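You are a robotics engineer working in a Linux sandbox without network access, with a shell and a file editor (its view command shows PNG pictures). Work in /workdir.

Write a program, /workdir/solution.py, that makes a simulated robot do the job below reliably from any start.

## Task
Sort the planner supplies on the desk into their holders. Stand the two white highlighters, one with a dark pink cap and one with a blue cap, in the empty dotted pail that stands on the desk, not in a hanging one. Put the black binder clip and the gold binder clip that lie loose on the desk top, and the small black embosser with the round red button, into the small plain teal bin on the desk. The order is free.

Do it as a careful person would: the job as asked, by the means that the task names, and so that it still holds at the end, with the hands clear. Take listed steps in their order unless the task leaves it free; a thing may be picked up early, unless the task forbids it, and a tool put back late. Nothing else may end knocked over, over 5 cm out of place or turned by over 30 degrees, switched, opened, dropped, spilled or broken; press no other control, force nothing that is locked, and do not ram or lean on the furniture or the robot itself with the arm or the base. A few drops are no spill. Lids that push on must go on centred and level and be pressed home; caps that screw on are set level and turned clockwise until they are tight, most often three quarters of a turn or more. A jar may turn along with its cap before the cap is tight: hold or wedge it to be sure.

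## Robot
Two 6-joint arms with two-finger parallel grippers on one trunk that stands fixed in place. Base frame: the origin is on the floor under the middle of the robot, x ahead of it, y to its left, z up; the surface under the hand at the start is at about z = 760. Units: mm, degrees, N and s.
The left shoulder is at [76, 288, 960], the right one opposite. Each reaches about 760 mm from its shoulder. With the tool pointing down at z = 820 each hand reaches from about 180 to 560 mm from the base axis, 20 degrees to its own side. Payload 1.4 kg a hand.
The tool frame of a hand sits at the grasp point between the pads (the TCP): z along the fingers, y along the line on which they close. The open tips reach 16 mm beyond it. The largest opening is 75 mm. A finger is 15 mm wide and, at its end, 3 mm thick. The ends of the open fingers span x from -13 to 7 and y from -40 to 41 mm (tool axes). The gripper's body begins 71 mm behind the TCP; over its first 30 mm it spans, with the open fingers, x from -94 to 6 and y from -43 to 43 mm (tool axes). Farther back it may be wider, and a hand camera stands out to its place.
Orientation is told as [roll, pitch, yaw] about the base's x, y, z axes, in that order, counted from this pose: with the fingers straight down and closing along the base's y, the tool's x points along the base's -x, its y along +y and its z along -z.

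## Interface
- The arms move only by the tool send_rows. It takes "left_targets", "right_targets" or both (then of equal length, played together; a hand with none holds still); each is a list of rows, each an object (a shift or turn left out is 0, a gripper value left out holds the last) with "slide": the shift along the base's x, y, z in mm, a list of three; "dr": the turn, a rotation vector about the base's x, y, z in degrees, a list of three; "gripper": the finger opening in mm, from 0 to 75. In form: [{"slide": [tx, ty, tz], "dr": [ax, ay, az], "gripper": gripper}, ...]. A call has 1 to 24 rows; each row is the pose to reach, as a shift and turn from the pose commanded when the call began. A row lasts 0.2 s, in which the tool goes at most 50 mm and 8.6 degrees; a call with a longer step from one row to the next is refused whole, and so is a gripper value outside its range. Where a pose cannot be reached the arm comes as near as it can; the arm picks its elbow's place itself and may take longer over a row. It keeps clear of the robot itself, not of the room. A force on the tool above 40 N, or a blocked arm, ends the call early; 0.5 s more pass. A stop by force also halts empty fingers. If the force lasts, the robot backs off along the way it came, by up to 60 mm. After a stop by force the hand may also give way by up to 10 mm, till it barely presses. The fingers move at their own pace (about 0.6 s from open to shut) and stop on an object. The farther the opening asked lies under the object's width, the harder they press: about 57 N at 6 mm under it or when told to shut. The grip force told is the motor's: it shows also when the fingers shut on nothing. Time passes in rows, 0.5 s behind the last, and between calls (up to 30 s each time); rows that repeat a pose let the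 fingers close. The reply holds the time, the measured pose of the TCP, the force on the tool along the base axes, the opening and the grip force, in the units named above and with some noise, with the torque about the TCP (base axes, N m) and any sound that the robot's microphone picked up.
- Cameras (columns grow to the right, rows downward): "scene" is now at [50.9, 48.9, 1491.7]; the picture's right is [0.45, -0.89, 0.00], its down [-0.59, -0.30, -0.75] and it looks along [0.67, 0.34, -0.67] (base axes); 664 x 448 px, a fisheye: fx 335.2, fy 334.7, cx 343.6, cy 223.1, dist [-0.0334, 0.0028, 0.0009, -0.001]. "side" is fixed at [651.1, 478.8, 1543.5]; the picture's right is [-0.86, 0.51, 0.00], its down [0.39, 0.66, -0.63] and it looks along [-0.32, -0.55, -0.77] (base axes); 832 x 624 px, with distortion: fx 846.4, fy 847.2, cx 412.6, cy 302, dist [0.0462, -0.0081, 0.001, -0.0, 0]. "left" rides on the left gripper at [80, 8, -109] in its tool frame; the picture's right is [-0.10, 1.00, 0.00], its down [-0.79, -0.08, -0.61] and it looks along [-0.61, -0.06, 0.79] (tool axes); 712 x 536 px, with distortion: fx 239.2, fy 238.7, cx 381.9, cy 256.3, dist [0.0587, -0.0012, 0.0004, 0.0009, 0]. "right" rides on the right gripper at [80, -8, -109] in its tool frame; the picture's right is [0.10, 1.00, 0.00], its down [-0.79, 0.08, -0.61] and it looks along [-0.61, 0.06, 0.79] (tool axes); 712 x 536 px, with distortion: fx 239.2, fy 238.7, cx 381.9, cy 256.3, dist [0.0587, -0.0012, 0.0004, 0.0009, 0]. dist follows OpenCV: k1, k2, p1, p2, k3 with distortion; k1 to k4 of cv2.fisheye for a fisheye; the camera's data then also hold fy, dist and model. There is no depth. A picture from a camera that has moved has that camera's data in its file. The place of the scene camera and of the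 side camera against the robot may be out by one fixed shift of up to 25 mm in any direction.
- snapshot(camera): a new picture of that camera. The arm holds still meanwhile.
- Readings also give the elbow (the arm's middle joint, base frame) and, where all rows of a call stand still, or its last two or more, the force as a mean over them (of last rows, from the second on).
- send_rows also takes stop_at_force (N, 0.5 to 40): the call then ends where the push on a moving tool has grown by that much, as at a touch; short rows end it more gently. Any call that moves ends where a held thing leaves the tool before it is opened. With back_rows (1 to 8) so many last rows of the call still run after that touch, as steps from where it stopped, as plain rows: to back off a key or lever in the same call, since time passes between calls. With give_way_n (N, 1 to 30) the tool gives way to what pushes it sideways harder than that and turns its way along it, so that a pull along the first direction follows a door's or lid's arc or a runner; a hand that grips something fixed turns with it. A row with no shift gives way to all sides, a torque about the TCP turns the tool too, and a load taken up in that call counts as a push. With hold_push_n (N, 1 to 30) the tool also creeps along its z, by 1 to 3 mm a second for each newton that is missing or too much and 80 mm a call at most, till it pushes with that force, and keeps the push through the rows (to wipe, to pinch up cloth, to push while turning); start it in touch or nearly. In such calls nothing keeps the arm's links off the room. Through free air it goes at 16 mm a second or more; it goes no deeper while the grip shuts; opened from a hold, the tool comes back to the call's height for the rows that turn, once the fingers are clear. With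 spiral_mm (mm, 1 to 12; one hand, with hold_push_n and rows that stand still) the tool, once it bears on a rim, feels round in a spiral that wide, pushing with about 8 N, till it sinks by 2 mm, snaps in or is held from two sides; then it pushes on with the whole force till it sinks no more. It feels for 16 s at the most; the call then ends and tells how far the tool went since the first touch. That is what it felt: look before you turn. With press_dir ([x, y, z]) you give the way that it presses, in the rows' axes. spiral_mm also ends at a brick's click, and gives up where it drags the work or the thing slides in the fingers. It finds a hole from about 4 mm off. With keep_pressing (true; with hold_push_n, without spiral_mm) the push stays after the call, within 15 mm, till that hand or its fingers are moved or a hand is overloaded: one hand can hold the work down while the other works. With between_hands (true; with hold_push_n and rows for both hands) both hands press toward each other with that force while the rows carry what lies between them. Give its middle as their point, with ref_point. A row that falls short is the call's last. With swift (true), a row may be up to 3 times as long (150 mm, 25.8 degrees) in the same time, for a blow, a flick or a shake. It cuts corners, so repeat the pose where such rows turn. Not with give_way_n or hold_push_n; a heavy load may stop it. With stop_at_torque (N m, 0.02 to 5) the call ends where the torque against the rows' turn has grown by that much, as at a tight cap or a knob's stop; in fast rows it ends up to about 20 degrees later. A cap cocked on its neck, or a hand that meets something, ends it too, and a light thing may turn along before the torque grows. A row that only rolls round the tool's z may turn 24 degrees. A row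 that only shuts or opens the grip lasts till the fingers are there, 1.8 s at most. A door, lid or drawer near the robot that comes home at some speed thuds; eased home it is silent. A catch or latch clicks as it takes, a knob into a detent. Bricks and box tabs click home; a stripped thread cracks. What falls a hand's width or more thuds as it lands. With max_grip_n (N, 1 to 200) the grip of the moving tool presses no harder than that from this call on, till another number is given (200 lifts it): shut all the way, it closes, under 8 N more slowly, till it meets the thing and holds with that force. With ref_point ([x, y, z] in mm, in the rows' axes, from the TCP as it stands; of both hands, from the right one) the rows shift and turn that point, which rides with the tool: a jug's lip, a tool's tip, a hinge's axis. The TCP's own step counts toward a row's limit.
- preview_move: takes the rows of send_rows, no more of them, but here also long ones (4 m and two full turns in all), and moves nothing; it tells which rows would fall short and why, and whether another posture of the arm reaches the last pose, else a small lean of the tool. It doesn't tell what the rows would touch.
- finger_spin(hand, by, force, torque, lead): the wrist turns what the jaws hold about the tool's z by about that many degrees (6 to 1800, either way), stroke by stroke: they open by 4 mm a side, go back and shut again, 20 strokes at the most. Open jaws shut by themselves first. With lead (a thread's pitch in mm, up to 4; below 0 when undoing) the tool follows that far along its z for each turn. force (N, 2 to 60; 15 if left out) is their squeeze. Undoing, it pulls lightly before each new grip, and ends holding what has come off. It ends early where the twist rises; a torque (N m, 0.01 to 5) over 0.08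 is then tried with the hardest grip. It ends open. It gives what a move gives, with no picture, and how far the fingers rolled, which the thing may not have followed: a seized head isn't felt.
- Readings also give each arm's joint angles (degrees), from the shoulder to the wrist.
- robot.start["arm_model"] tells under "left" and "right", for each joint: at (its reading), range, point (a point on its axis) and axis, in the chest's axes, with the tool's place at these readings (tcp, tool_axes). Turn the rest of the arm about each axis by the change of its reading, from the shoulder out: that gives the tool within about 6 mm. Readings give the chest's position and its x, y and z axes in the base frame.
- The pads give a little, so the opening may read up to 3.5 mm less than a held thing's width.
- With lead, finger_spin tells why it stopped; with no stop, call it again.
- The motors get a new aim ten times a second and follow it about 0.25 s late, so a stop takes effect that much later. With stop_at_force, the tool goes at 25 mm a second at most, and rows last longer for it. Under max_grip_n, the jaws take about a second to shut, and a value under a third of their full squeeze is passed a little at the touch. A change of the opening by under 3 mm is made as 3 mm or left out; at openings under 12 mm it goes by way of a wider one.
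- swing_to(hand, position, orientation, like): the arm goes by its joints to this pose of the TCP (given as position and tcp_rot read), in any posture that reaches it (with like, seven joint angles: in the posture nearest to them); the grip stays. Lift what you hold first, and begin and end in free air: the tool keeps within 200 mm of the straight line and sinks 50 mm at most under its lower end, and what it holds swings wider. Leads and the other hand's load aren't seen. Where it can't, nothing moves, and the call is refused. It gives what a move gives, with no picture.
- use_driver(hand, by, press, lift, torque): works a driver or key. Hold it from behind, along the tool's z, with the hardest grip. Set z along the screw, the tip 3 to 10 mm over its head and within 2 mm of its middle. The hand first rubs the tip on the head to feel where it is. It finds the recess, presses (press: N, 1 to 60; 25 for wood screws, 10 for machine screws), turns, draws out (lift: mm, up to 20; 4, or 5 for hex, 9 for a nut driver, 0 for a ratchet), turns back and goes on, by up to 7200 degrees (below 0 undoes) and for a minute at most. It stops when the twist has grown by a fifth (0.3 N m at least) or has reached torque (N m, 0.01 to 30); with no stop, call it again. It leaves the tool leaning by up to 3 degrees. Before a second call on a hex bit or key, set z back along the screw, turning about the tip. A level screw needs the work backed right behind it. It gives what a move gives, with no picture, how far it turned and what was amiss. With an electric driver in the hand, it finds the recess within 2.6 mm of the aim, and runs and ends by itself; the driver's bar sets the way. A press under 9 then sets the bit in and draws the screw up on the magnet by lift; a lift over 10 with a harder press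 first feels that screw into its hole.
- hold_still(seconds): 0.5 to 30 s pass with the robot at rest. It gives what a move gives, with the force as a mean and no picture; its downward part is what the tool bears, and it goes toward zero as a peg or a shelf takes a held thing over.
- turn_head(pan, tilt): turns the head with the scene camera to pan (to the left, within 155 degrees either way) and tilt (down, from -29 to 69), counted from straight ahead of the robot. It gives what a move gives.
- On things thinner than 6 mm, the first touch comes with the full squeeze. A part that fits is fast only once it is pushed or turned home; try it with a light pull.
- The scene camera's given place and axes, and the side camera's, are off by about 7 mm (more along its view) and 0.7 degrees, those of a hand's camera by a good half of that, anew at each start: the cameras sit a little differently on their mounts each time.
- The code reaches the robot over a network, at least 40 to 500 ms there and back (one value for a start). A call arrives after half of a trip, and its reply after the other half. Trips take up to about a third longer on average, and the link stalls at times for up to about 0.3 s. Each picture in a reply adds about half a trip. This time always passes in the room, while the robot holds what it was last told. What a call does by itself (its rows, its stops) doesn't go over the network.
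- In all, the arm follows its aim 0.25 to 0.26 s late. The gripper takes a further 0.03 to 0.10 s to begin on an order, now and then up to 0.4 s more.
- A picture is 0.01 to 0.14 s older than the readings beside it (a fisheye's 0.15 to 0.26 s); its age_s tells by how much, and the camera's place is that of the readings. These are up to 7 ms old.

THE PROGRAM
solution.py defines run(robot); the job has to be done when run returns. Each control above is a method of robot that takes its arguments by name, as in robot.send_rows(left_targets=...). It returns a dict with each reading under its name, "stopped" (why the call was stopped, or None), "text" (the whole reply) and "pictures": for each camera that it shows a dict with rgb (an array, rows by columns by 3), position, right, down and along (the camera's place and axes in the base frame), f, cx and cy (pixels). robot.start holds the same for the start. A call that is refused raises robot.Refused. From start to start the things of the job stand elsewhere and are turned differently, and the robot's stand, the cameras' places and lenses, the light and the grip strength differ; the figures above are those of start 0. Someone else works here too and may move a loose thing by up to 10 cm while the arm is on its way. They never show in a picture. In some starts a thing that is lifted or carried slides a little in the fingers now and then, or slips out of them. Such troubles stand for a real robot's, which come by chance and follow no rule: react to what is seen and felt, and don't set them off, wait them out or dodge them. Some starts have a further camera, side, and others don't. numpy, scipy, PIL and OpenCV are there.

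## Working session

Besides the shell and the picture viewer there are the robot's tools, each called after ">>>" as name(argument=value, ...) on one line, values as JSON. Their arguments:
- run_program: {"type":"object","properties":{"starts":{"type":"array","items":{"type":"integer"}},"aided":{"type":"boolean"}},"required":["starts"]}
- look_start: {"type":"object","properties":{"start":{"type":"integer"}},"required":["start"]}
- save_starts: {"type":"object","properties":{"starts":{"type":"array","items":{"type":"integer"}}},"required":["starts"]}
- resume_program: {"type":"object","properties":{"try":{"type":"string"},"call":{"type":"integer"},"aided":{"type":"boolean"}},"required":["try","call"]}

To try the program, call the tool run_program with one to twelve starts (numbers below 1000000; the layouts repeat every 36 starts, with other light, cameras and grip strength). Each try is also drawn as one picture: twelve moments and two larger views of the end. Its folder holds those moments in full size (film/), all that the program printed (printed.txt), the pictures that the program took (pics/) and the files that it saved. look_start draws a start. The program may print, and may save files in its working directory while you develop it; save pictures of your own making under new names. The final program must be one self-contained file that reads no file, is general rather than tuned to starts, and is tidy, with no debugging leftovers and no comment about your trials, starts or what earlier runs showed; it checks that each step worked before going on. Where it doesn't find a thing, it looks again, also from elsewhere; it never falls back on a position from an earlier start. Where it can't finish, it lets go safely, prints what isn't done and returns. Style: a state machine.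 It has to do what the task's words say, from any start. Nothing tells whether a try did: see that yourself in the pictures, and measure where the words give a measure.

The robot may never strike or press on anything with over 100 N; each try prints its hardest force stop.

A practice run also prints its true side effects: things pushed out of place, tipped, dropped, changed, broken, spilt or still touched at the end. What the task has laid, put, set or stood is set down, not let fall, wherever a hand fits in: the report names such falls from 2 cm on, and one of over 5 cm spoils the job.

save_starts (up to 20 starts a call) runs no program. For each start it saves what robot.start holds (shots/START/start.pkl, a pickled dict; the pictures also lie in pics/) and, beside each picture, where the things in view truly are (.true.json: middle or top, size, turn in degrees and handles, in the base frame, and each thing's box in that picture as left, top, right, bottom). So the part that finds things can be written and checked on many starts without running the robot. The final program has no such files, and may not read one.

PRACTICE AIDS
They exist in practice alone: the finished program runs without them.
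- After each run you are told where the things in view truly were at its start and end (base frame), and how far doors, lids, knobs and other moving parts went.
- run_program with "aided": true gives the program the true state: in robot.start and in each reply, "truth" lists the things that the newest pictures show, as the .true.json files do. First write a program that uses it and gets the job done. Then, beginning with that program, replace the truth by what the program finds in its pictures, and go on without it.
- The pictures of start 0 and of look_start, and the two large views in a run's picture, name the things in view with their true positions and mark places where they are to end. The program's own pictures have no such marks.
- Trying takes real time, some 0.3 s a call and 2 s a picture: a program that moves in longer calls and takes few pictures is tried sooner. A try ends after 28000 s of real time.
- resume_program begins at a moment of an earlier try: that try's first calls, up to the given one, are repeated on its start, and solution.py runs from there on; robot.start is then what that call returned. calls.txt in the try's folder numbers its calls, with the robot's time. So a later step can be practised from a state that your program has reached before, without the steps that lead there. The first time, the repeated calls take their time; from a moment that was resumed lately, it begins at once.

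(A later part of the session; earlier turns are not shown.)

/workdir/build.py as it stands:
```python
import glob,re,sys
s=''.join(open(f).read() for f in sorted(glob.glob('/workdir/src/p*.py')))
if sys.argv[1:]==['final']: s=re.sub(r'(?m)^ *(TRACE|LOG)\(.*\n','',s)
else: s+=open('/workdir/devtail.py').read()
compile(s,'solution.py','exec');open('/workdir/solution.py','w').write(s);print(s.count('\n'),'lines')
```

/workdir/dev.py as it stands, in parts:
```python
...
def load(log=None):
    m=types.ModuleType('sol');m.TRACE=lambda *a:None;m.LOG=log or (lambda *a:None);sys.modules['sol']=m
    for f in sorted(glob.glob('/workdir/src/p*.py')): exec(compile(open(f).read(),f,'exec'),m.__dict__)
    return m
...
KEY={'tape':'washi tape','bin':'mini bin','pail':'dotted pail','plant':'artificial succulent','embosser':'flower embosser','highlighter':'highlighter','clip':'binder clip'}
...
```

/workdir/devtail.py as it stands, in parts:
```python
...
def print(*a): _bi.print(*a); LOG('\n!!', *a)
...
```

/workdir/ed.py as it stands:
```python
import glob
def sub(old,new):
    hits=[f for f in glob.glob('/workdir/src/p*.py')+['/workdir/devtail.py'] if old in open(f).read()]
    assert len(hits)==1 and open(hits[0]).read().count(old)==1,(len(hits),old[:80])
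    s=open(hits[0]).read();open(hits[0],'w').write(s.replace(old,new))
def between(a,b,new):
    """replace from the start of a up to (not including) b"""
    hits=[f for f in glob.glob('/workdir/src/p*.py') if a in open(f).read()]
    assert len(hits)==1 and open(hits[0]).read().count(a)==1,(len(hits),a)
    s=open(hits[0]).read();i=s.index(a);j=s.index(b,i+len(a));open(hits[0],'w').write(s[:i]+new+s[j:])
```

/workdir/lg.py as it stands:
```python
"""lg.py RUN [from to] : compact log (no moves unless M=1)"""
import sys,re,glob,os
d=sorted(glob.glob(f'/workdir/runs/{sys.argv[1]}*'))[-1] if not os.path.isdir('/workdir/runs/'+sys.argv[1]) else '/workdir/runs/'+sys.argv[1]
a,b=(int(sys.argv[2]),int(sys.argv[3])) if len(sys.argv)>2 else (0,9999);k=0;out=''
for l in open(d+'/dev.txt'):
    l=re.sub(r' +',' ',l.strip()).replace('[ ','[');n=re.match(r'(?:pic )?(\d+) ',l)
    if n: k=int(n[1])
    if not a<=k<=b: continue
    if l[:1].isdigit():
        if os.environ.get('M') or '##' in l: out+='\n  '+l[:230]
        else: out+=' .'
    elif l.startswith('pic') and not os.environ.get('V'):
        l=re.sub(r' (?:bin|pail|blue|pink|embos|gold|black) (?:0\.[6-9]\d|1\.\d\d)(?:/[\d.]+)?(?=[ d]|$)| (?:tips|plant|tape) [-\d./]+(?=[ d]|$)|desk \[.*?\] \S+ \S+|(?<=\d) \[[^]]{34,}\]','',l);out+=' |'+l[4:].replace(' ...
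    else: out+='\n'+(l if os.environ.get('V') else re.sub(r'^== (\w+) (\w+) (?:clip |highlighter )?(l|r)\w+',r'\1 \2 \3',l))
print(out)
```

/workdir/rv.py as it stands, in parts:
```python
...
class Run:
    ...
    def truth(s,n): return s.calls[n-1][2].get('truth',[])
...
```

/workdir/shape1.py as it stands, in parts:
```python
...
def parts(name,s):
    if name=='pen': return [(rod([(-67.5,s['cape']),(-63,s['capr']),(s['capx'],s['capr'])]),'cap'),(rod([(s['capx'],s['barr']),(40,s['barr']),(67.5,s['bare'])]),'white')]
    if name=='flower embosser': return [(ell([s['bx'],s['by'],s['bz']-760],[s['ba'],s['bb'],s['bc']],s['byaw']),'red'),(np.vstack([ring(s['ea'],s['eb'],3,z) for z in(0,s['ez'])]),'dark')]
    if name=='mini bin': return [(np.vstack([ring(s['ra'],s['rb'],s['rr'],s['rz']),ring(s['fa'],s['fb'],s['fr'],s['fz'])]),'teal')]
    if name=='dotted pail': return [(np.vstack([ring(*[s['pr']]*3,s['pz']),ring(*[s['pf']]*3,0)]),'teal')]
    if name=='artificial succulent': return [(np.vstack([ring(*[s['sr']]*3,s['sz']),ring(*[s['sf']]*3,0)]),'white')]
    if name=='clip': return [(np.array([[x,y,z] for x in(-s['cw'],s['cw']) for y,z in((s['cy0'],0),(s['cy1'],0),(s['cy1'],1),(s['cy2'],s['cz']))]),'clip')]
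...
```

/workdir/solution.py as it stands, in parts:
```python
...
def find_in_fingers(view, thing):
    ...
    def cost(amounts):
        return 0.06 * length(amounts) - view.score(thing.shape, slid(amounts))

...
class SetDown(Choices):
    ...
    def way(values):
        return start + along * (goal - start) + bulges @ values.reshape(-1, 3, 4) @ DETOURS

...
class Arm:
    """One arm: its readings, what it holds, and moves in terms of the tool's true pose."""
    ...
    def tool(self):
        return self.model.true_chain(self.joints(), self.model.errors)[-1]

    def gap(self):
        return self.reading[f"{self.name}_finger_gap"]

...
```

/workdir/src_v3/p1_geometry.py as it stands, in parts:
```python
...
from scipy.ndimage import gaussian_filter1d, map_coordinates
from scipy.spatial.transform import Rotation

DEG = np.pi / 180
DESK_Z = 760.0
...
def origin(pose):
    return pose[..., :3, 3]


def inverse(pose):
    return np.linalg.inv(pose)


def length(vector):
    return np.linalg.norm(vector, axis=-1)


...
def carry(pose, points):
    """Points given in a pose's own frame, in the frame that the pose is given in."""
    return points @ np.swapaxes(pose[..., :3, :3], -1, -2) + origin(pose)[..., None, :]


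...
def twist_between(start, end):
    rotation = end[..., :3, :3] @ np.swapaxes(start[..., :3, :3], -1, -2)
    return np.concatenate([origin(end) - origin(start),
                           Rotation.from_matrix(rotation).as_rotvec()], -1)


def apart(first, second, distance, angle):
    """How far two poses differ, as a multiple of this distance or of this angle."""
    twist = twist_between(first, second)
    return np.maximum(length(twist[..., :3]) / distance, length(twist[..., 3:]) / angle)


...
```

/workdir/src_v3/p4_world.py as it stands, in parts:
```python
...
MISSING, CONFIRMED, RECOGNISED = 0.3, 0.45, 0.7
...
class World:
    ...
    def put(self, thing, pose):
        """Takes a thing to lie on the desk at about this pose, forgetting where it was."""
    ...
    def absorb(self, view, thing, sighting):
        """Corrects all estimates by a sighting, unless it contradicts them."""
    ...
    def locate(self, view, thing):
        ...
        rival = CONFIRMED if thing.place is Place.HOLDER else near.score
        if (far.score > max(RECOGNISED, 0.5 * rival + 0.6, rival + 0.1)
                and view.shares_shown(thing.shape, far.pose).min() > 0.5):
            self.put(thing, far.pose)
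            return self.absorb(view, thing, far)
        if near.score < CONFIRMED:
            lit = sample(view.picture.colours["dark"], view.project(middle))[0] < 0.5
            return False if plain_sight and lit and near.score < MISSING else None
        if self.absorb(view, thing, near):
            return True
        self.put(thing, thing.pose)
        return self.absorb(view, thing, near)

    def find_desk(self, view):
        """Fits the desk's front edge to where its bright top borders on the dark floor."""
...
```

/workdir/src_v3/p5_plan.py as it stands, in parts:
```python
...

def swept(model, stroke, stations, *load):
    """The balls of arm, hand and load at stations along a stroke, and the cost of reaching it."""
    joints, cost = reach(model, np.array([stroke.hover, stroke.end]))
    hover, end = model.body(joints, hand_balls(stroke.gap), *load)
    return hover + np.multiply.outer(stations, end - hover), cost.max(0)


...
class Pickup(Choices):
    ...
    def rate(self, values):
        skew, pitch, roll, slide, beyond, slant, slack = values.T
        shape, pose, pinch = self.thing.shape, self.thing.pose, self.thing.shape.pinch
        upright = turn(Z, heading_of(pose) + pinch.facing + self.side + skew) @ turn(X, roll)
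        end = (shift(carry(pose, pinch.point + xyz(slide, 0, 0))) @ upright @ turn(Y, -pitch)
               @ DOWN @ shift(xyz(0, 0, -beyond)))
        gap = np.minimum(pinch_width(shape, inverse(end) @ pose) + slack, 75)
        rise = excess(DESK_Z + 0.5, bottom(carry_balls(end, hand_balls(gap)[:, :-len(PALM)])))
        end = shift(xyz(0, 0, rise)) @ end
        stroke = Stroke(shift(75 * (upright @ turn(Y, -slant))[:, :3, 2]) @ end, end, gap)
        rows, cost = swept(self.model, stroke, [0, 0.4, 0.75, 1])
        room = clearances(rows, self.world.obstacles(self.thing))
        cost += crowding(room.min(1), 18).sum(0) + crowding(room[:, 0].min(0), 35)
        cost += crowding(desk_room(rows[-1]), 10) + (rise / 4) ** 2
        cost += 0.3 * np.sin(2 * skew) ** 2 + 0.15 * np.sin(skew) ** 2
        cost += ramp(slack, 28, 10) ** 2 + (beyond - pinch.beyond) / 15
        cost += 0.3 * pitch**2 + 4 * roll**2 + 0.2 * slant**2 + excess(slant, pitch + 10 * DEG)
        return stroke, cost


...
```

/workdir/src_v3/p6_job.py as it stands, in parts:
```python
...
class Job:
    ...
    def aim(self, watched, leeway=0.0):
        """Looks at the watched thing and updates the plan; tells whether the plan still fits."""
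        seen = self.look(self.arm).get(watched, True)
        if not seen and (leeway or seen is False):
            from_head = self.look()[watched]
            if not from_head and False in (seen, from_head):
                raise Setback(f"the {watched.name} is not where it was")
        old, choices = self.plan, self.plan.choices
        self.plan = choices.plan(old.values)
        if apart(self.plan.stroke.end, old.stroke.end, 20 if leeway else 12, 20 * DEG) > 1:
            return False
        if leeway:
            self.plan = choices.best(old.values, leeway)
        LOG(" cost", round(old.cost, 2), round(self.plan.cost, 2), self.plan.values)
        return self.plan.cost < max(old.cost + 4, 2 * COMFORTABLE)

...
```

View /workdir/v/a.png

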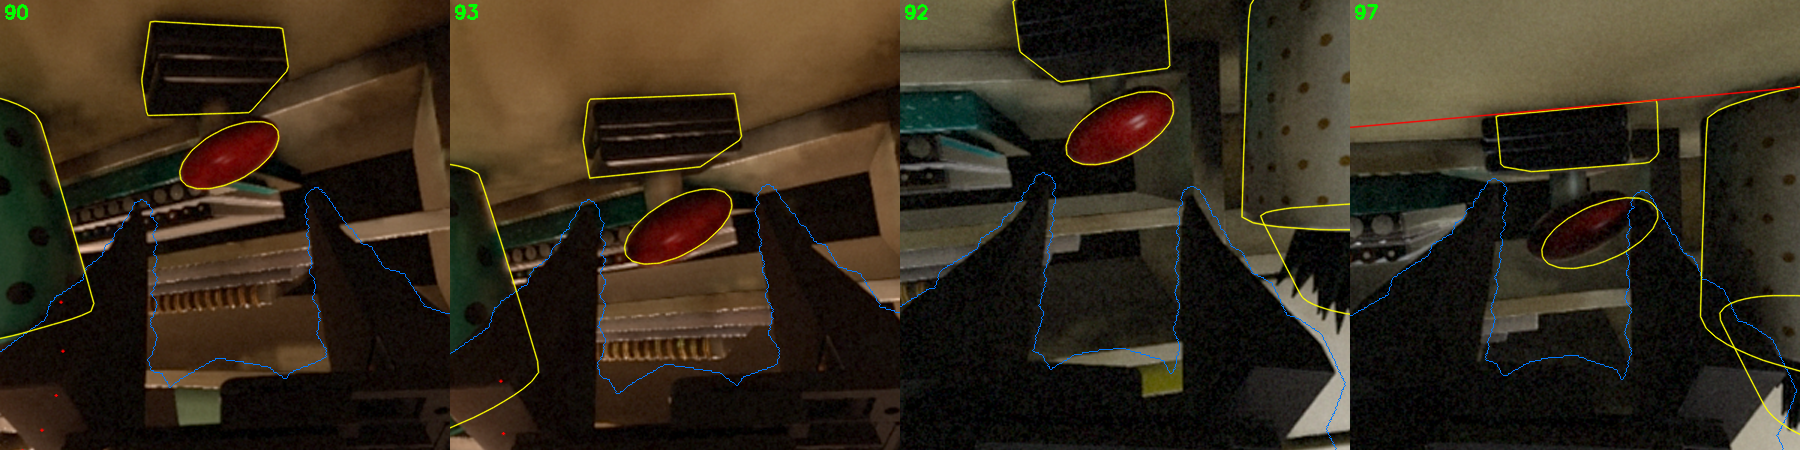

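```bash
cd /workdir && python3 - <<'E'
from ed import *
sub('''        if self.absorb(view, thing, near):
            return True
        self.put(thing, thing.pose)
''','''        if self.absorb(view, thing, near):
            return True
        if near.score < RECOGNISED:
            return None
        self.put(thing, thing.pose)
''')
sub('''def swept(model''','''def pinch_stagger(shape, held):
    """How far the spots where the two fingers touch a thing are from lying opposite each other."""
    corners = carry(held, shape.parts[0].corners)
    weights = softmax(2 * corners[..., 1:2], -2) - softmax(-2 * corners[..., 1:2], -2)
    return length((weights * corners).sum(-2)[..., ::2])


def swept(model''')
sub("from scipy.spatial.transform import Rotation\n","from scipy.spatial.transform import Rotation\nfrom scipy.special import softmax\n")
sub("        cost += 0.3 * np.sin(2 * skew) ** 2 + 0.15 * np.sin(skew) ** 2\n","        cost += (pinch_stagger(shape, inverse(end) @ pose) / 13) ** 2 + 0.5 * np.sin(skew) ** 2\n")
sub("0.3 * pitch**2 + 4 * roll**2","0.3 * pitch**2 + 2 * roll**2")
sub("        if not seen and (leeway or seen is False):\n","        if not seen:\n")
E
cat > ev.py <<'E'
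"""ev.py RUNS: true jumps of things on the desk, and true slides in the hand"""
from rv import *
m=load()
for name in sys.argv[1:]:
  R=Run(os.path.basename(name),m);last={};out=''
  for n in sorted(R.by):
    st=R.by[n]['before']['things']
    for i,k in enumerate('bin pail highlighter highlighter embosser plant tape clip clip'.split()):
        if st[i][0]!='DESK': last.pop(i,None);continue
        c=[u for u in R.truth(n) if u['name']==KEY[k] and u['centre'][2]<900]
        if len(c)<(2 if k in('clip','highlighter') else 1) and (not c or np.hypot(*(c[0]['centre'][:2]-R.by[n]['after']['things'][i][1][:2,3]))>20): continue
        u=min(c,key=lambda u:np.hypot(*(u['centre'][:2]-R.by[n]['after']['things'][i][1][:2,3])));p=np.array(u['centre'])
        if i in last and m.length(p-last[i])>5: out+=f' {k}{i}@{n}{(p-last[i]).astype(int)}'
        last[i]=p
    for i in(2,3,4,7,8):
        a,b=R.by[n]['before']['things'][i],R.by[n]['after']['things'][i]
        if a[0]==b[0]=='HAND' and m.apart(a[2],b[2],8,8*m.DEG)>1: out+=f' slid{i}@{n}{(m.twist_between(a[2],b[2])/[1,1,1,m.DEG,m.DEG,m.DEG])[[0,2,4]].round().astype(int)}'
  print(name[-9:],out)
E
python3 ev.py runs/011* runs/012*
```

```text
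1_start38  embosser4@92[-74  17   0] slid3@168[-4 -7  0]
1_start39 
1_start42 
1_start43  embosser4@84[-37 -48   0] embosser4@85[-11 -14   0]
1_start44 
1_start45  highlighter3@94[-3 -8  0]
1_start46 
1_start49 
11_start5  slid7@38[-3  8 -7] slid4@96[-5  7 -4]
1_start50 
1_start51  slid2@124[  4 -10   8]
1_start53 
_start100 
_start101 
_start103 
2_start90 
2_start91  slid2@92[  6 -12   8] bin0@198[-2  5  0]
2_start92  pail1@109[-24 -26   0]
2_start93 
2_start94  slid2@129[  5 -15   9] slid3@160[ -1 -13   2]
2_start96 
2_start97 
2_start98  bin0@110[-9  0  0]
2_start99  embosser4@84[-43 -33   0]
```

```bash
cd /workdir && cat > t9.py <<'E'
"""in-hand error (tool frame) of the estimate at the grip and of the updated one"""
from rv import *
m=load();np.set_printoptions(precision=0);S={}
for name in sys.argv[1:]:
  R=Run(os.path.basename(name),m);first={};rows={}
  for n in sorted(R.by):
    cam=R.calls[n-1][1]['camera']
    for i,k,mid in((2,'highlighter',[0,0,6.5]),(3,'highlighter',[0,0,6.5]),(4,'embosser',[0,0,10.3]),(7,'clip',[0,-7,7.7]),(8,'clip',[0,-7,7.7])):
        a,b=R.by[n]['before']['things'][i],R.by[n]['after']['things'][i]
        if a[0]!='HAND': first.pop(i,None);continue
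        n0,h0=first.setdefault(i,(n,a[2]));tool=b[1]@m.inverse(b[2]);mid=np.array([mid],float)
        c=[np.array(u['centre']) for u in R.truth(n) if u['name']==KEY[k]]
        if not c: continue
        p=min(c,key=lambda p:m.length(p-m.origin(b[1])));p=m.carry(m.inverse(tool),p[None])[0]
        e0,e1=m.carry(h0,mid)[0]-p,m.carry(b[2],mid)[0]-p
        if m.length(e0)<40: rows.setdefault((i,n0),[]).append((e0,e1))
  out=''
  for (i,n0),r in rows.items():
    e=np.median(np.array(r)[-3:],0);S.setdefault({3:2,8:7}.get(i,i),[]).append(e)
    if abs(e).max()>9: out+=f' {i}@{n0} first{r[0][0]} then{e[0]} upd{e[1]}'
  if out: print(name[-8:],out)
np.set_printoptions(precision=1)
for i,e in S.items(): e=np.array(e);print(i,len(e),'grip mean',e[:,0].mean(0),'sd',e[:,0].std(0),'updated mean',e[:,1].mean(0),'sd',e[:,1].std(0))
E
python3 t9.py runs/011* runs/012*
```

```text
_start38  8@70 first[ 9. -4. -6.] then[ 9. -2. -6.] upd[ 5. -3. -6.]
_start39  7@41 first[13.  2. -2.] then[9. 3. 1.] upd[5. 2. 2.] 2@131 first[-1.  3. -1.] then[ 4. -1. -6.] upd[  2.  -1. -10.]
_start42  7@35 first[-5.  9.  2.] then[-3. 11.  4.] upd[-3. 11.  4.] 8@62 first[-10.   2.   5.] then[-0. 11.  1.] upd[-1. 11.  1.] 4@95 first[-6.  1.  5.] then[  3. -13.  -2.] upd[  1. -14.  -1.] 2@128 first[10.  3.  3.] then[ 5. -9.  7.] upd[  9. -10.   5.] 3@158 first[ -3. -12.  -2.] then[ 2. -3.  8.] upd[ 2. -3. 11.]
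_start43  2@166 first[-5.  8. -2.] then[ 4. -8. -9.] upd[  2.  -8. -15.] 3@196 first[2. 8. 0.] then[  2.  -2. -13.] upd[  1.  -2. -14.]
_start44  2@123 first[-1.  1. -2.] then[ 3.  4. -3.] upd[ 5.  5. -9.]
_start46  2@134 first[-8. -3. -1.] then[9. 9. 4.] upd[ 9.  8. -2.]
_start49  7@36 first[ 8.  4. -1.] then[ 2. 10.  3.] upd[ 0. 10.  5.] 8@66 first[ 8.  7. -1.] then[3. 9. 2.] upd[2. 9. 2.] 4@95 first[ 1. 11. -3.] then[ 1. 10.  1.] upd[-2.  9.  6.] 2@126 first[-5. -0.  0.] then[ 6.  7. -9.] upd[  7.   7. -12.] 3@156 first[-11.  -3.  -5.] then[ 3. 10. -2.] upd[ 4. 11. -1.]
1_start5  7@35 first[ -2. -10.   0.] then[-6.  9.  0.] upd[-8. 10. 11.] 4@96 first[-5.  9.  4.] then[-5. -2.  5.] upd[-9. -2. 11.] 3@157 first[ 7. -8.  2.] then[ 0. -1. 11.] upd[ 2. -1. 10.]
_start51  4@93 first[-3. -3.  4.] then[  9. -13.  -4.] upd[  8. -13.  -6.] 2@122 first[-1.  8. -3.] then[6. 0. 4.] upd[ 9. -1. -6.]
_start53  2@125 first[-4.  1. -3.] then[ 8. -5.  0.] upd[10. -5. -1.]
start101  2@128 first[ 7. -0.  1.] then[-4.  0. 11.] upd[-2.  0. 13.]
start103  7@41 first[-5.  7. -1.] then[ 0. 10.  5.] upd[ 0. 10.  5.] 8@72 first[ 2.  9. -1.] then[14.  4. -0.] upd[14.  4. -0.] 4@105 first[ 9.  5. -5.] then[-10.   1.   6.] upd[-9.  0.  8.] 2@133 first[-9.  1. -3.] then[ 8.  9. -8.] upd[  6.   9. -13.] 3@165 first[-12.   1.  -3.] then[  7.  10. -11.] upd[  6.   9. -13.]
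_start91  4@159 first[-2.  6.  1.] then[-2.  1.  5.] upd[-5.  2. 10.]
_start93  8@70 first[-3. -1. -0.] then[13. -8.  1.] upd[ 7. -8. -2.]
_start94  2@127 first[ 3. -5. -1.] then[ 9.  1. -2.] upd[ 11.  -1. -18.] 3@158 first[ 6.  1. -0.] then[ 8.  0. -5.] upd[  8.  -2. -19.]
_start99  7@36 first[-1. 11. -0.] then[-8.  9. -1.] upd[-8.  9. -2.] 8@63 first[-3. 10.  1.] then[ 4. 11. -2.] upd[ 4. 11. -1.] 4@101 first[-8.  3.  3.] then[-4. -8.  4.] upd[-9. -7.  9.]
7 48 grip mean [0.3 2.2 1.3] sd [5.1 4.8 2.4] updated mean [-1.   2.2  2.8] sd [4.7 4.9 2.8]
4 25 grip mean [ 0.1 -0.2  0.6] sd [3.8 5.8 2.9] updated mean [-1.5 -0.2  3.6] sd [4.3 5.7 4.1]
2 47 grip mean [3.5 0.5 0.3] sd [3.  5.1 5.5] updated mean [ 3.8  0.3 -2.6] sd [3.6 5.1 7.4]
```

```bash
cd /workdir && grep -hE "held:(blue|pink)" runs/012_start94/dev.txt runs/012_start91/dev.txt runs/011_start51/dev.txt | cut -c1-75; S=0.8 N=3 python3 rv.py 012_start94 127 129 160 && cp v/a.png v/c.png && S=0.8 N=3 python3 rv.py 012_start91 90 92 94 && python3 -c "
import cv2,numpy as np
cv2.imwrite('v/a.png',np.vstack([cv2.imread('v/c.png')[:300],cv2.imread('v/a.png')[:300]]))"
```

```text
  pic 127 right: held:blue 0.86>0.93 [-0.6 -0.9 -1.8  0.1  1.6 -0.7] pail 0
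  pic 129 right: held:blue 0.70>0.87 [  4.6  -1.1 -14.5   0.2   9.5   0.1] 
  pic 131 right: held:blue 0.55>0.62 [-0.7  0.1 -2.3 -0.   1.7 -0.1]
  pic 158 right: held:pink 0.70>0.75 [ 0.7 -0.4 -0.5 -0.1 -0.  -0.2]
  pic 160 right: held:pink 0.73>0.82 [ -1.   -1.5 -12.6   0.5   2.2  -0.6] 
  pic 162 right: held:pink 0.67>0.70 [ 0.5  0.  -1.5  0.2  0.4 -0. ]
  pic 90 right: held:blue 0.88>0.94 [-1.8 -0.7 -2.8  0.1  1.1 -0.7] pink 1.
  pic 92 right: held:blue 0.66>0.78 [  5.7  -1.1 -11.7  -0.3   8.1  -0.4] b
  pic 94 right: held:blue 0.75>0.87 [-3.1  0.4  5.  -0.5 -3.5  0.3]
  pic 124 right: held:pink 0.76>0.95 [-2.1 -0.5 -2.3  0.3  0.4 -0.4] pail 0
  pic 126 right: held:pink 0.89>0.94 [ 0.2  0.1 -1.8  0.1 -0.3 -0.3] bin 0.
  pic 128 right: held:pink 0.79>0.90 [-0.1 -0.2 -1.2  0.2  0.6 -0.1]
  pic 122 right: held:blue 1.04>1.05 [ 0.7  0.1 -0.8 -0.1  1.   0.1] pail 1
  pic 124 right: held:blue 0.87>0.92 [ 3.8 -1.  -9.6  0.5  8.4 -0.5] bin 0.
  pic 126 right: held:blue 0.63>0.69 [ 3.8 -0.5 -3.6  0.1  2.2 -0.2]
  pic 155 right: held:pink 0.82>1.14 [ 1.7 -0.4  1.6 -0.  -0.8 -0.4] plant 
  pic 157 right: held:pink 0.65>0.82 [ 0.2  0.7 -0.5 -0.6 -0.1  0.1] pail 0
  pic 159 right: held:pink 0.78>0.82 [-0.   0.1 -0.2 -0.1  0.7 -0. ]
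```

View /workdir/v/a.png

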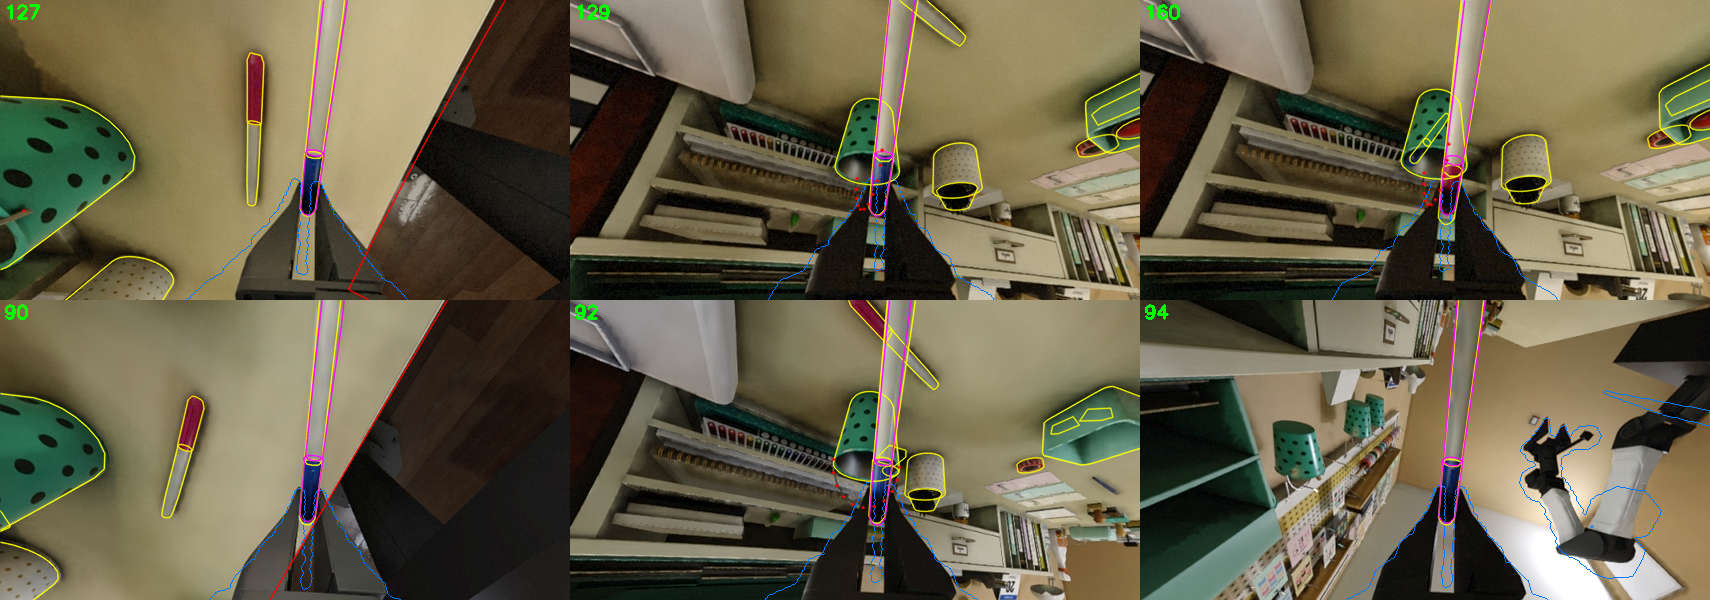

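```bash
cd /workdir && python3 - <<'E'
from ed import *
sub("return 0.06 * length(amounts)","return 0.12 * length(amounts)")
E
cat > droptail.py <<'E'

# ---- practice hook: lets each thing go once on its way
_send, _dropped, _rng = Arm.send, set(), np.random.default_rng()
_follow = Arm.follow
def _follow2(self, way, pace, gap=None):
    if self.load and pace > 20 and self.load.name not in _dropped:
        _dropped.add(self.load.name)
        _follow(self, way[:int(_rng.integers(3, 16))], pace, gap)
        print('drop', self.load.name, origin(self.tool() @ self.load.held).round())
        _send(self, np.array([self.commanded] * 2), self.gap() + 5)
        _send(self, np.array([self.commanded] * 2), 0)
    _follow(self, way, pace, gap)
Arm.follow = _follow2
E
python3 build.py && cat droptail.py >> solution.py
```

```text
1687 lines
```

>>> run_program(starts=[30,32,33,34,35], aided=true)

```text
start 30: the program ran to its end; ended at 545 s after 277 calls; force stops 0; side effects: none; picture: runs/013_start30/film.png
truly, at the start (base frame, mm): highlighter middle [483.0, -45.0, 766.0], turned 133.0 degrees; highlighter middle [354.0, -16.0, 766.0], turned -81.0 degrees; flower embosser middle [554.0, 152.0, 770.0], turned 63.0 degrees; mini bin middle [377.0, 237.0, 790.0], turned 137.0 degrees; binder clip middle [462.0, 83.0, 768.0], turned 115.0 degrees; binder clip middle [520.0, 74.0, 768.0], turned 101.0 degrees; felt pen middle [539.0, -494.0, 821.0], turned -93.0 degrees; embosser button middle [556.0, 155.0, 801.0], slid to -0.0 (shut 0.0, open 7.0); washi tape roll middle [500.0, 330.0, 767.0], turned -90.0 degrees; foil press middle [568.0, -499.0, 792.0], turned -90.0 degrees; foil press power button middle [522.0, -677.0, 818.0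], slid to -0.0 (shut 0.0, open 2.0); artificial succulent middle [645.0, 147.0, 827.0], turned -90.0 degrees; foil press reverse button middle [522.0, -727.0, 818.0], slid to -0.0 (shut 0.0, open 2.0); dotted pail middle [623.0, -65.0, 845.0], turned 179.0 degrees
truly, at the end (base frame, mm): highlighter middle [644.0, -53.0, 829.0], turned 168.0 degrees; highlighter middle [645.0, -82.0, 830.0], turned -38.0 degrees; flower embosser middle [387.0, 230.0, 784.0], turned 38.0 degrees; mini bin middle [375.0, 241.0, 790.0], turned 138.0 degrees; binder clip middle [354.0, 237.0, 772.0], turned 143.0 degrees; binder clip middle [368.0, 268.0, 772.0], turned 150.0 degrees; paint brush middle [435.0, 610.0, 764.0], turned -87.0 degrees
truly, parts that move: embosser button slides from 0 (shut) to 7 (open) mm: -0 at the start, -0 to -0 on the way, -0 at the end; foil press power button slides from 0 (shut) to 2 (open) mm: -0 at the start, -0 to -0 on the way, -0 at the end; foil press reverse button slides from 0 (shut) to 2 (open) mm: -0 at the start, -0 to -0 on the way, -0 at the end; hutch drawer slides from 0 (shut) to 164 (open) mm: 0 at the start, 0 to 0 on the way, 0 at the end; first striped planner cover turns from 0 (shut) to 175 (open) degrees: 0 at the start, 0 to 0 on the way, 0 at the end; foil press heat dial turns from 0 (shut) to 100 (open) degrees: 0 at the start, 0 to 0 on the way, 0 at the end; second striped planner cover turns from 0 (shut) to 175 (open) degrees: 0 at the start, 0 to 0 on the way, 0 at the end
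drop gold clip [475. 109. 877.]
carry: the gold clip has slipped out of the fingers
drop black clip [444. 120. 851.]
carry: the black clip has slipped out of the fingers
drop embosser [492. 160. 835.]
carry: the embosser has slipped out of the fingers
drop blue highlighter [473. -75. 863.]
sight: the blue highlighter has slipped out of the fingers
drop pink highlighter [498. -90. 834.]
sight: the pink highlighter has slipped out of the fingers
Done: the gold clip is in the bin.
Done: the black clip is in the bin.
Done: the embosser is in the bin.
Done: the blue highlighter is in the pail.
Done: the pink highlighter is in the pail.
real 1084 cpu 60 calls 277 pics 87

start 32: the program ran to its end; ended at 603 s after 345 calls; force stops 0; side effects: none; picture: runs/013_start32/film.png
truly, at the start (base frame, mm): highlighter middle [432.0, -156.0, 766.0], turned -82.0 degrees; highlighter middle [349.0, -189.0, 766.0], turned -107.0 degrees; flower embosser middle [592.0, -61.0, 770.0], turned -4.0 degrees; mini bin middle [391.0, 184.0, 790.0], turned -78.0 degrees; binder clip middle [381.0, -11.0, 768.0], turned -51.0 degrees; binder clip middle [532.0, 43.0, 768.0], turned 173.0 degrees; dotted pail middle [566.0, -169.0, 845.0], turned 53.0 degrees; embosser button middle [595.0, -62.0, 801.0], slid to -0.0 (shut 0.0, open 7.0); washi tape roll middle [500.0, 280.0, 767.0], turned -90.0 degrees; artificial succulent middle [645.0, 97.0, 827.0], turned -90.0 degrees
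truly, at the end (base frame, mm): highlighter middle [555.0, -172.0, 825.0], turned 157.0 degrees; highlighter middle [552.0, -154.0, 829.0], turned 123.0 degrees; flower embosser middle [381.0, 173.0, 788.0], turned -96.0 degrees; mini bin middle [385.0, 181.0, 790.0], turned -76.0 degrees; binder clip middle [371.0, 201.0, 772.0], turned -97.0 degrees; binder clip middle [400.0, 212.0, 779.0], turned 95.0 degrees; paint brush middle [435.0, 560.0, 764.0], turned -87.0 degrees
truly, parts that move: embosser button slides from 0 (shut) to 7 (open) mm: -0 at the start, -0 to -0 on the way, -0 at the end; foil press power button slides from 0 (shut) to 2 (open) mm: -0 at the start, -0 to -0 on the way, -0 at the end; foil press reverse button slides from 0 (shut) to 2 (open) mm: -0 at the start, -0 to -0 on the way, -0 at the end; foil press heat dial turns from 0 (shut) to 100 (open) degrees: 0 at the start, 0 to 0 on the way, 0 at the end; hutch drawer slides from 0 (shut) to 164 (open) mm: 0 at the start, 0 to 0 on the way, 0 at the end; stapler arm turns from 0 (shut) to 9 (open) degrees: -0 at the start, -0 to -0 on the way, -0 at the end; first striped planner cover turns from 0 (shut) to 175 (open) degrees: 0 at the start, 0 to 0 on the way, 0 at the end
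drop gold clip [498.   6. 848.]
carry: the gold clip has slipped out of the fingers
drop black clip [413.  38. 830.]
carry: the black clip has slipped out of the fingers
drop embosser [533.  50. 819.]
carry: the embosser has slipped out of the fingers
drop blue highlighter [ 427. -212.  871.]
sight: the blue highlighter has slipped out of the fingers
drop pink highlighter [ 425. -184.  868.]
sight: the pink highlighter has slipped out of the fingers
Done: the gold clip is in the bin.
Done: the black clip is in the bin.
Done: the embosser is in the bin.
Done: the blue highlighter is in the pail.
Done: the pink highlighter is in the pail.
real 1283 cpu 72 calls 345 pics 104

start 33: the program ran to its end; ended at 551 s after 305 calls; force stops 0; side effects: none; picture: runs/013_start33/film.png
truly, at the start (base frame, mm): highlighter middle [524.0, -77.0, 766.0], turned -54.0 degrees; third dotted pail top [645.0, -146.0, 764.0], turned -95.0 degrees; highlighter middle [418.0, -158.0, 766.0], turned -121.0 degrees; flower embosser middle [638.0, -7.0, 770.0], turned 163.0 degrees; mini bin middle [518.0, 212.0, 790.0], turned 128.0 degrees; binder clip middle [524.0, 78.0, 768.0], turned 153.0 degrees; binder clip middle [463.0, 50.0, 768.0], turned -78.0 degrees; dotted pail middle [645.0, -146.0, 845.0], turned -95.0 degrees; embosser button middle [635.0, -6.0, 801.0], slid to -0.0 (shut 0.0, open 7.0)
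truly, at the end (base frame, mm): highlighter middle [636.0, -136.0, 824.0], turned -22.0 degrees; third dotted pail top [643.0, -146.0, 764.0], turned -95.0 degrees; highlighter middle [621.0, -149.0, 828.0], turned -159.0 degrees; flower embosser middle [504.0, 221.0, 784.0], turned -143.0 degrees; mini bin middle [519.0, 211.0, 790.0], turned 130.0 degrees; binder clip middle [525.0, 185.0, 772.0], turned 38.0 degrees; binder clip middle [541.0, 211.0, 772.0], turned -50.0 degrees; paint brush middle [485.0, 610.0, 764.0], turned -87.0 degrees
truly, parts that move: embosser button slides from 0 (shut) to 7 (open) mm: -0 at the start, -0 to -0 on the way, -0 at the end; hutch drawer slides from 0 (shut) to 164 (open) mm: 0 at the start, 0 to 0 on the way, 0 at the end; foil press power button slides from 0 (shut) to 2 (open) mm: -0 at the start, -0 to -0 on the way, -0 at the end; foil press reverse button slides from 0 (shut) to 2 (open) mm: -0 at the start, -0 to -0 on the way, -0 at the end; foil press heat dial turns from 0 (shut) to 100 (open) degrees: 0 at the start, 0 to 0 on the way, 0 at the end; second striped planner cover turns from 0 (shut) to 175 (open) degrees: 0 at the start, 0 to 0 on the way, 0 at the end
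drop gold clip [484.  57. 833.]
carry: the gold clip has slipped out of the fingers
drop black clip [517.  59. 826.]
carry: the black clip has slipped out of the fingers
drop embosser [581. -10. 842.]
carry: the embosser has slipped out of the fingers
drop blue highlighter [ 485. -178.  840.]
sight: the blue highlighter has slipped out of the fingers
drop pink highlighter [507. -96. 840.]
sight: the pink highlighter has slipped out of the fingers
Done: the gold clip is in the bin.
Done: the black clip is in the bin.
Done: the embosser is in the bin.
Done: the blue highlighter is in the pail.
Done: the pink highlighter is in the pail.
real 1071 cpu 62 calls 305 pics 96

start 34: the program ran to its end; ended at 632 s after 330 calls; force stops 0; side effects: none; picture: runs/013_start34/film.png
truly, at the start (base frame, mm): highlighter middle [507.0, 22.0, 766.0], turned 8.0 degrees; highlighter middle [352.0, -202.0, 766.0], turned 103.0 degrees; flower embosser middle [650.0, 57.0, 770.0], turned 103.0 degrees; mini bin middle [393.0, 189.0, 790.0], turned -150.0 degrees; binder clip middle [349.0, 73.0, 768.0], turned 162.0 degrees; binder clip middle [342.0, -14.0, 768.0], turned -105.0 degrees; dotted pail middle [504.0, -109.0, 845.0], turned -167.0 degrees; washi tape roll middle [500.0, 330.0, 767.0], turned -90.0 degrees; artificial succulent middle [645.0, 147.0, 827.0], turned -90.0 degrees; embosser button middle [650.0, 60.0, 801.0], slid to -0.0 (shut 0.0, open 7.0)
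truly, at the end (base frame, mm): highlighter middle [484.0, -95.0, 830.0], turned -60.0 degrees; third dotted pail top [504.0, -109.0, 764.0], turned -167.0 degrees; highlighter middle [528.0, -115.0, 829.0], turned -29.0 degrees; flower embosser middle [404.0, 188.0, 794.0], turned 22.0 degrees; mini bin middle [387.0, 195.0, 790.0], turned -147.0 degrees; binder clip middle [369.0, 171.0, 772.0], turned 33.0 degrees; binder clip middle [360.0, 200.0, 772.0], turned -63.0 degrees; paint brush middle [435.0, 610.0, 764.0], turned -87.0 degrees; foil press power button middle [522.0, -677.0, 818.0], slid to -0.0 (shut 0.0, open 2.0)
truly, parts that move: embosser button slides from 0 (shut) to 7 (open) mm: -0 at the start, -0 to -0 on the way, -0 at the end; foil press power button slides from 0 (shut) to 2 (open) mm: -0 at the start, -0 to -0 on the way, -0 at the end; hutch drawer slides from 0 (shut) to 164 (open) mm: 0 at the start, 0 to 0 on the way, 0 at the end; stapler arm turns from 0 (shut) to 9 (open) degrees: -0 at the start, -0 to -0 on the way, -0 at the end; desk cupboard door turns from 0 (shut) to 100 (open) degrees: 0 at the start, 0 to 0 on the way, 0 at the end; foil press reverse button slides from 0 (shut) to 2 (open) mm: -0 at the start, -0 to -0 on the way, -0 at the end; foil press heat dial turns from 0 (shut) to 100 (open) degrees: 0 at the start, 0 to 0 on the way, 0 at the end
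drop gold clip [394.  28. 847.]
carry: the gold clip has slipped out of the fingers
drop black clip [411.  65. 838.]
carry: the black clip has slipped out of the fingers
drop embosser [508.  45. 868.]
carry: the embosser has slipped out of the fingers
approach: the embosser is not where it was
approach: the embosser is not where it was
approach: the embosser is not where it was
drop blue highlighter [ 369. -213.  838.]
sight: the blue highlighter has slipped out of the fingers
drop pink highlighter [429.  -8. 874.]
sight: the pink highlighter has slipped out of the fingers
Done: the gold clip is in the bin.
Done: the black clip is in the bin.
Done: the embosser is in the bin.
Done: the blue highlighter is in the pail.
Done: the pink highlighter is in the pail.
real 1328 cpu 78 calls 330 pics 115

start 35: the program ran to its end; ended at 579 s after 311 calls; force stops 0; side effects: none; picture: runs/013_start35/film.png
truly, at the start (base frame, mm): highlighter middle [516.0, -4.0, 766.0], turned 3.0 degrees; third dotted pail top [548.0, -92.0, 764.0], turned 158.0 degrees; highlighter middle [433.0, 80.0, 766.0], turned 4.0 degrees; flower embosser middle [650.0, 27.0, 770.0], turned -66.0 degrees; mini bin middle [528.0, 254.0, 790.0], turned -91.0 degrees; binder clip middle [435.0, 136.0, 768.0], turned 8.0 degrees; binder clip middle [338.0, 228.0, 768.0], turned -157.0 degrees; dotted pail middle [548.0, -92.0, 845.0], turned 158.0 degrees; washi tape roll middle [500.0, 380.0, 767.0], turned -90.0 degrees; artificial succulent middle [645.0, 197.0, 827.0], turned -90.0 degrees; embosser button middle [651.0, 24.0, 801.0], slid to -0.0 (shut 0.0, open 7.0)
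truly, at the end (base frame, mm): highlighter middle [532.0, -112.0, 830.0], turned 66.0 degrees; third dotted pail top [548.0, -92.0, 764.0], turned 158.0 degrees; highlighter middle [565.0, -69.0, 831.0], turned 22.0 degrees; flower embosser middle [524.0, 30.0, 782.0], turned -39.0 degrees; mini bin middle [528.0, 257.0, 790.0], turned -91.0 degrees; binder clip middle [538.0, 252.0, 772.0], turned 121.0 degrees; binder clip middle [517.0, 276.0, 772.0], turned -87.0 degrees; paint brush middle [435.0, 660.0, 764.0], turned -87.0 degrees
truly, parts that move: embosser button slides from 0 (shut) to 7 (open) mm: -0 at the start, -0 to -0 on the way, -0 at the end; foil press power button slides from 0 (shut) to 2 (open) mm: -0 at the start, -0 to -0 on the way, -0 at the end; hutch drawer slides from 0 (shut) to 164 (open) mm: 0 at the start, 0 to 0 on the way, 0 at the end; stapler arm turns from 0 (shut) to 9 (open) degrees: -0 at the start, -0 to -0 on the way, -0 at the end; foil press reverse button slides from 0 (shut) to 2 (open) mm: -0 at the start, -0 to -0 on the way, -0 at the end; foil press heat dial turns from 0 (shut) to 100 (open) degrees: 0 at the start, 0 to 0 on the way, 0 at the end; leather album cover turns from 0 (shut) to 175 (open) degrees: 0 at the start, 0 to 0 on the way, 0 at the end; second striped planner cover turns from 0 (shut) to 175 (open) degrees: 0 at the start, 0 to 0 on the way, 0 at the end
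drop gold clip [362. 285. 823.]
carry: the gold clip has slipped out of the fingers
drop black clip [423. 207. 857.]
carry: the black clip has slipped out of the fingers
lift: stopped in row 7 (left hand): the held thing left the tool; the commanded pose is now the measured one
recover: the embosser has slipped out of the fingers
drop embosser [519.  75. 830.]
carry: the embosser has slipped out of the fingers
drop blue highlighter [411.  61. 856.]
sight: the blue highlighter has slipped out of the fingers
drop pink highlighter [480.   7. 817.]
sight: the pink highlighter has slipped out of the fingers
Done: the gold clip is in the bin.
Done: the black clip is in the bin.
Not done: the embosser is not in the bin.
Done: the blue highlighter is in the pail.
Done: the pink highlighter is in the pail.
real 1215 cpu 83 calls 311 pics 103
```

```bash
cd /workdir && f(){ sed -E 's/ (pail|blue|pink|plant|tape|bin) [-0-9.\/()]+//g' | cut -c1-150; }; grep -B5 "!! lift" runs/013_start35/dev.txt runs/011_start43/dev.txt -h | f; python3 - <<'E'
from rv import *
m=load()
for r in('30','32','33','34','35'):
    R=Run('013_start'+r,m);last=None;cl=set()
    for n in sorted(R.by):
        T=R.truth(n);st=R.by[n]['before']['things'];e=[u for u in T if u['name']=='flower embosser'];b=[u for u in T if u['name']=='embosser button']
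        cl|={(u['centre'][2]) for u in T if u['name']=='binder clip' and u['centre'][2]<790 and st[7][0]!='HAND' and st[8][0]!='HAND'}
        if r>'33' and e and b and st[4][0]!='HAND' and e[0]['centre']!=last: last=e[0]['centre'];print(r,n,st[4][0],{k:v for k,v in e[0].items() if k in('centre','yaw','tilt','up')},b[0]['centre'],b[0]['axis'])
    print(r,sorted(cl))
E
python3 lg.py 013_start34 | grep -n -A14 "drop embosser" | cut -c1-170
```

```text
  pic 101 left: tips 0.73 embos 1.08 cost 1.91 1.91 [ 1.07  0.84  0.1   0.    7.27  0.33 25.73]
== GRIP embosser left
    102 l t195 n2 at[651.6  30.2 810. ] lag[ 2.8 -2.7  8.7] F[ 5 -3  1] g42.1
== LIFT embosser left
    103 l t198 n7 at[620.9  31.2 858.4] lag[ -0.3   2.3 -11. ] F[0 0 1] g0.0 ## stopped: stopped in row 7 (left hand): the held thing left the tool; t
!! lift: stopped in row 7 (left hand): the held thing left the tool; the commanded pose is now the measured one
--
  pic 101 right: tips 0.83 embos 1.06 cost 0.32 0.32 [-1.48  0.4   0.03  0.    5.31  0.31 27.32]
== GRIP embosser right
    102 r t184 n2 at[521.1   1.8 808.3] lag[0.3 1.8 4.4] F[1 1 0] g44.4
== LIFT embosser right
    103 r t186 n7 at[499.5  -8.2 869.1] lag[ 1.1 -2.  -6.7] F[-9 -6 -2] g25.2 ## stopped: stopped in row 7 (right hand): the held thing left the tool;
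!! lift: stopped in row 7 (right hand): the held thing left the tool; the commanded pose is now the measured one
30 [768.0, 772.0]
32 [768.0, 772.0, 775.0, 779.0]
33 [768.0, 772.0, 781.0]
34 6 DESK {'centre': [650.0, 57.0, 770.0], 'yaw': 103.0, 'tilt': 0} [650.0, 60.0, 801.0] [0.0, 0.0, -1.0]
34 128 DESK {'centre': [652.0, 56.0, 770.0], 'yaw': 103.0, 'tilt': 0} [651.0, 60.0, 801.0] [0.0, 0.0, -1.0]
34 138 UNKNOWN {'centre': [545.0, 103.0, 782.0], 'yaw': -143.0, 'tilt': 90} [561.0, 77.0, 782.0] [-0.6, 0.8, 0.0]
34 219 RELEASED {'centre': [404.0, 188.0, 794.0], 'yaw': 22.0, 'tilt': 93} [395.0, 218.0, 792.0] [0.39, -0.92, 0.06]
34 [768.0, 772.0, 778.0]
35 6 DESK {'centre': [650.0, 27.0, 770.0], 'yaw': -66.0, 'tilt': 0} [651.0, 24.0, 801.0] [0.0, 0.0, -1.0]
35 111 DESK {'centre': [625.0, 52.0, 770.0], 'yaw': -46.0, 'tilt': 0} [627.0, 49.0, 801.0] [0.0, 0.0, -1.0]
35 119 DESK {'centre': [571.0, 97.0, 770.0], 'yaw': -45.0, 'tilt': 0} [573.0, 95.0, 801.0] [0.0, 0.0, -1.0]
35 141 UNKNOWN {'centre': [524.0, 30.0, 782.0], 'yaw': -39.0, 'tilt': 96} [508.0, 5.0, 778.0] [0.62, 0.78, 0.11]
35 [768.0, 772.0]
57:!! drop embosser [508. 45. 868.] . .
58-!! carry: the embosser has slipped out of the fingers
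59-RECOVER embosser l
60-CALIBRATE embosser l
61-SURVEY embosser l . |136S pink 0.00/1.27 inside:embos 0.00 embos 0.00/0.54 gold 0.00 black 0.00
62-CHOOSE embosser l
63-SEARCH embosser l . |138L embos 0.00/0.49 . |140L inside:embos 0.35 embos 0.00/0.66 . . |143R embos 0.00/0.72
64-CHOOSE embosser l emb 3.2 emb 2.7 emb 3.6 emb 5.0
65-APPROACH embosser l . . . |147L blue 1.12(14) embos -0.04/0.61 |148S embos 0.30/0.48
66-!! approach: the embosser is not where it was
67-RECOVER embosser l
68-CALIBRATE embosser l
69-SURVEY embosser l . . |151S embos 0.27/0.56 gold 0.00/0.35 black 0.00
70-CHOOSE embosser l
71-SEARCH embosser l . |153L embos 0.00/0.53 . |155L inside:embos 0.33 embos 0.00/0.64 . . |158R embos 0.00/0.75
```

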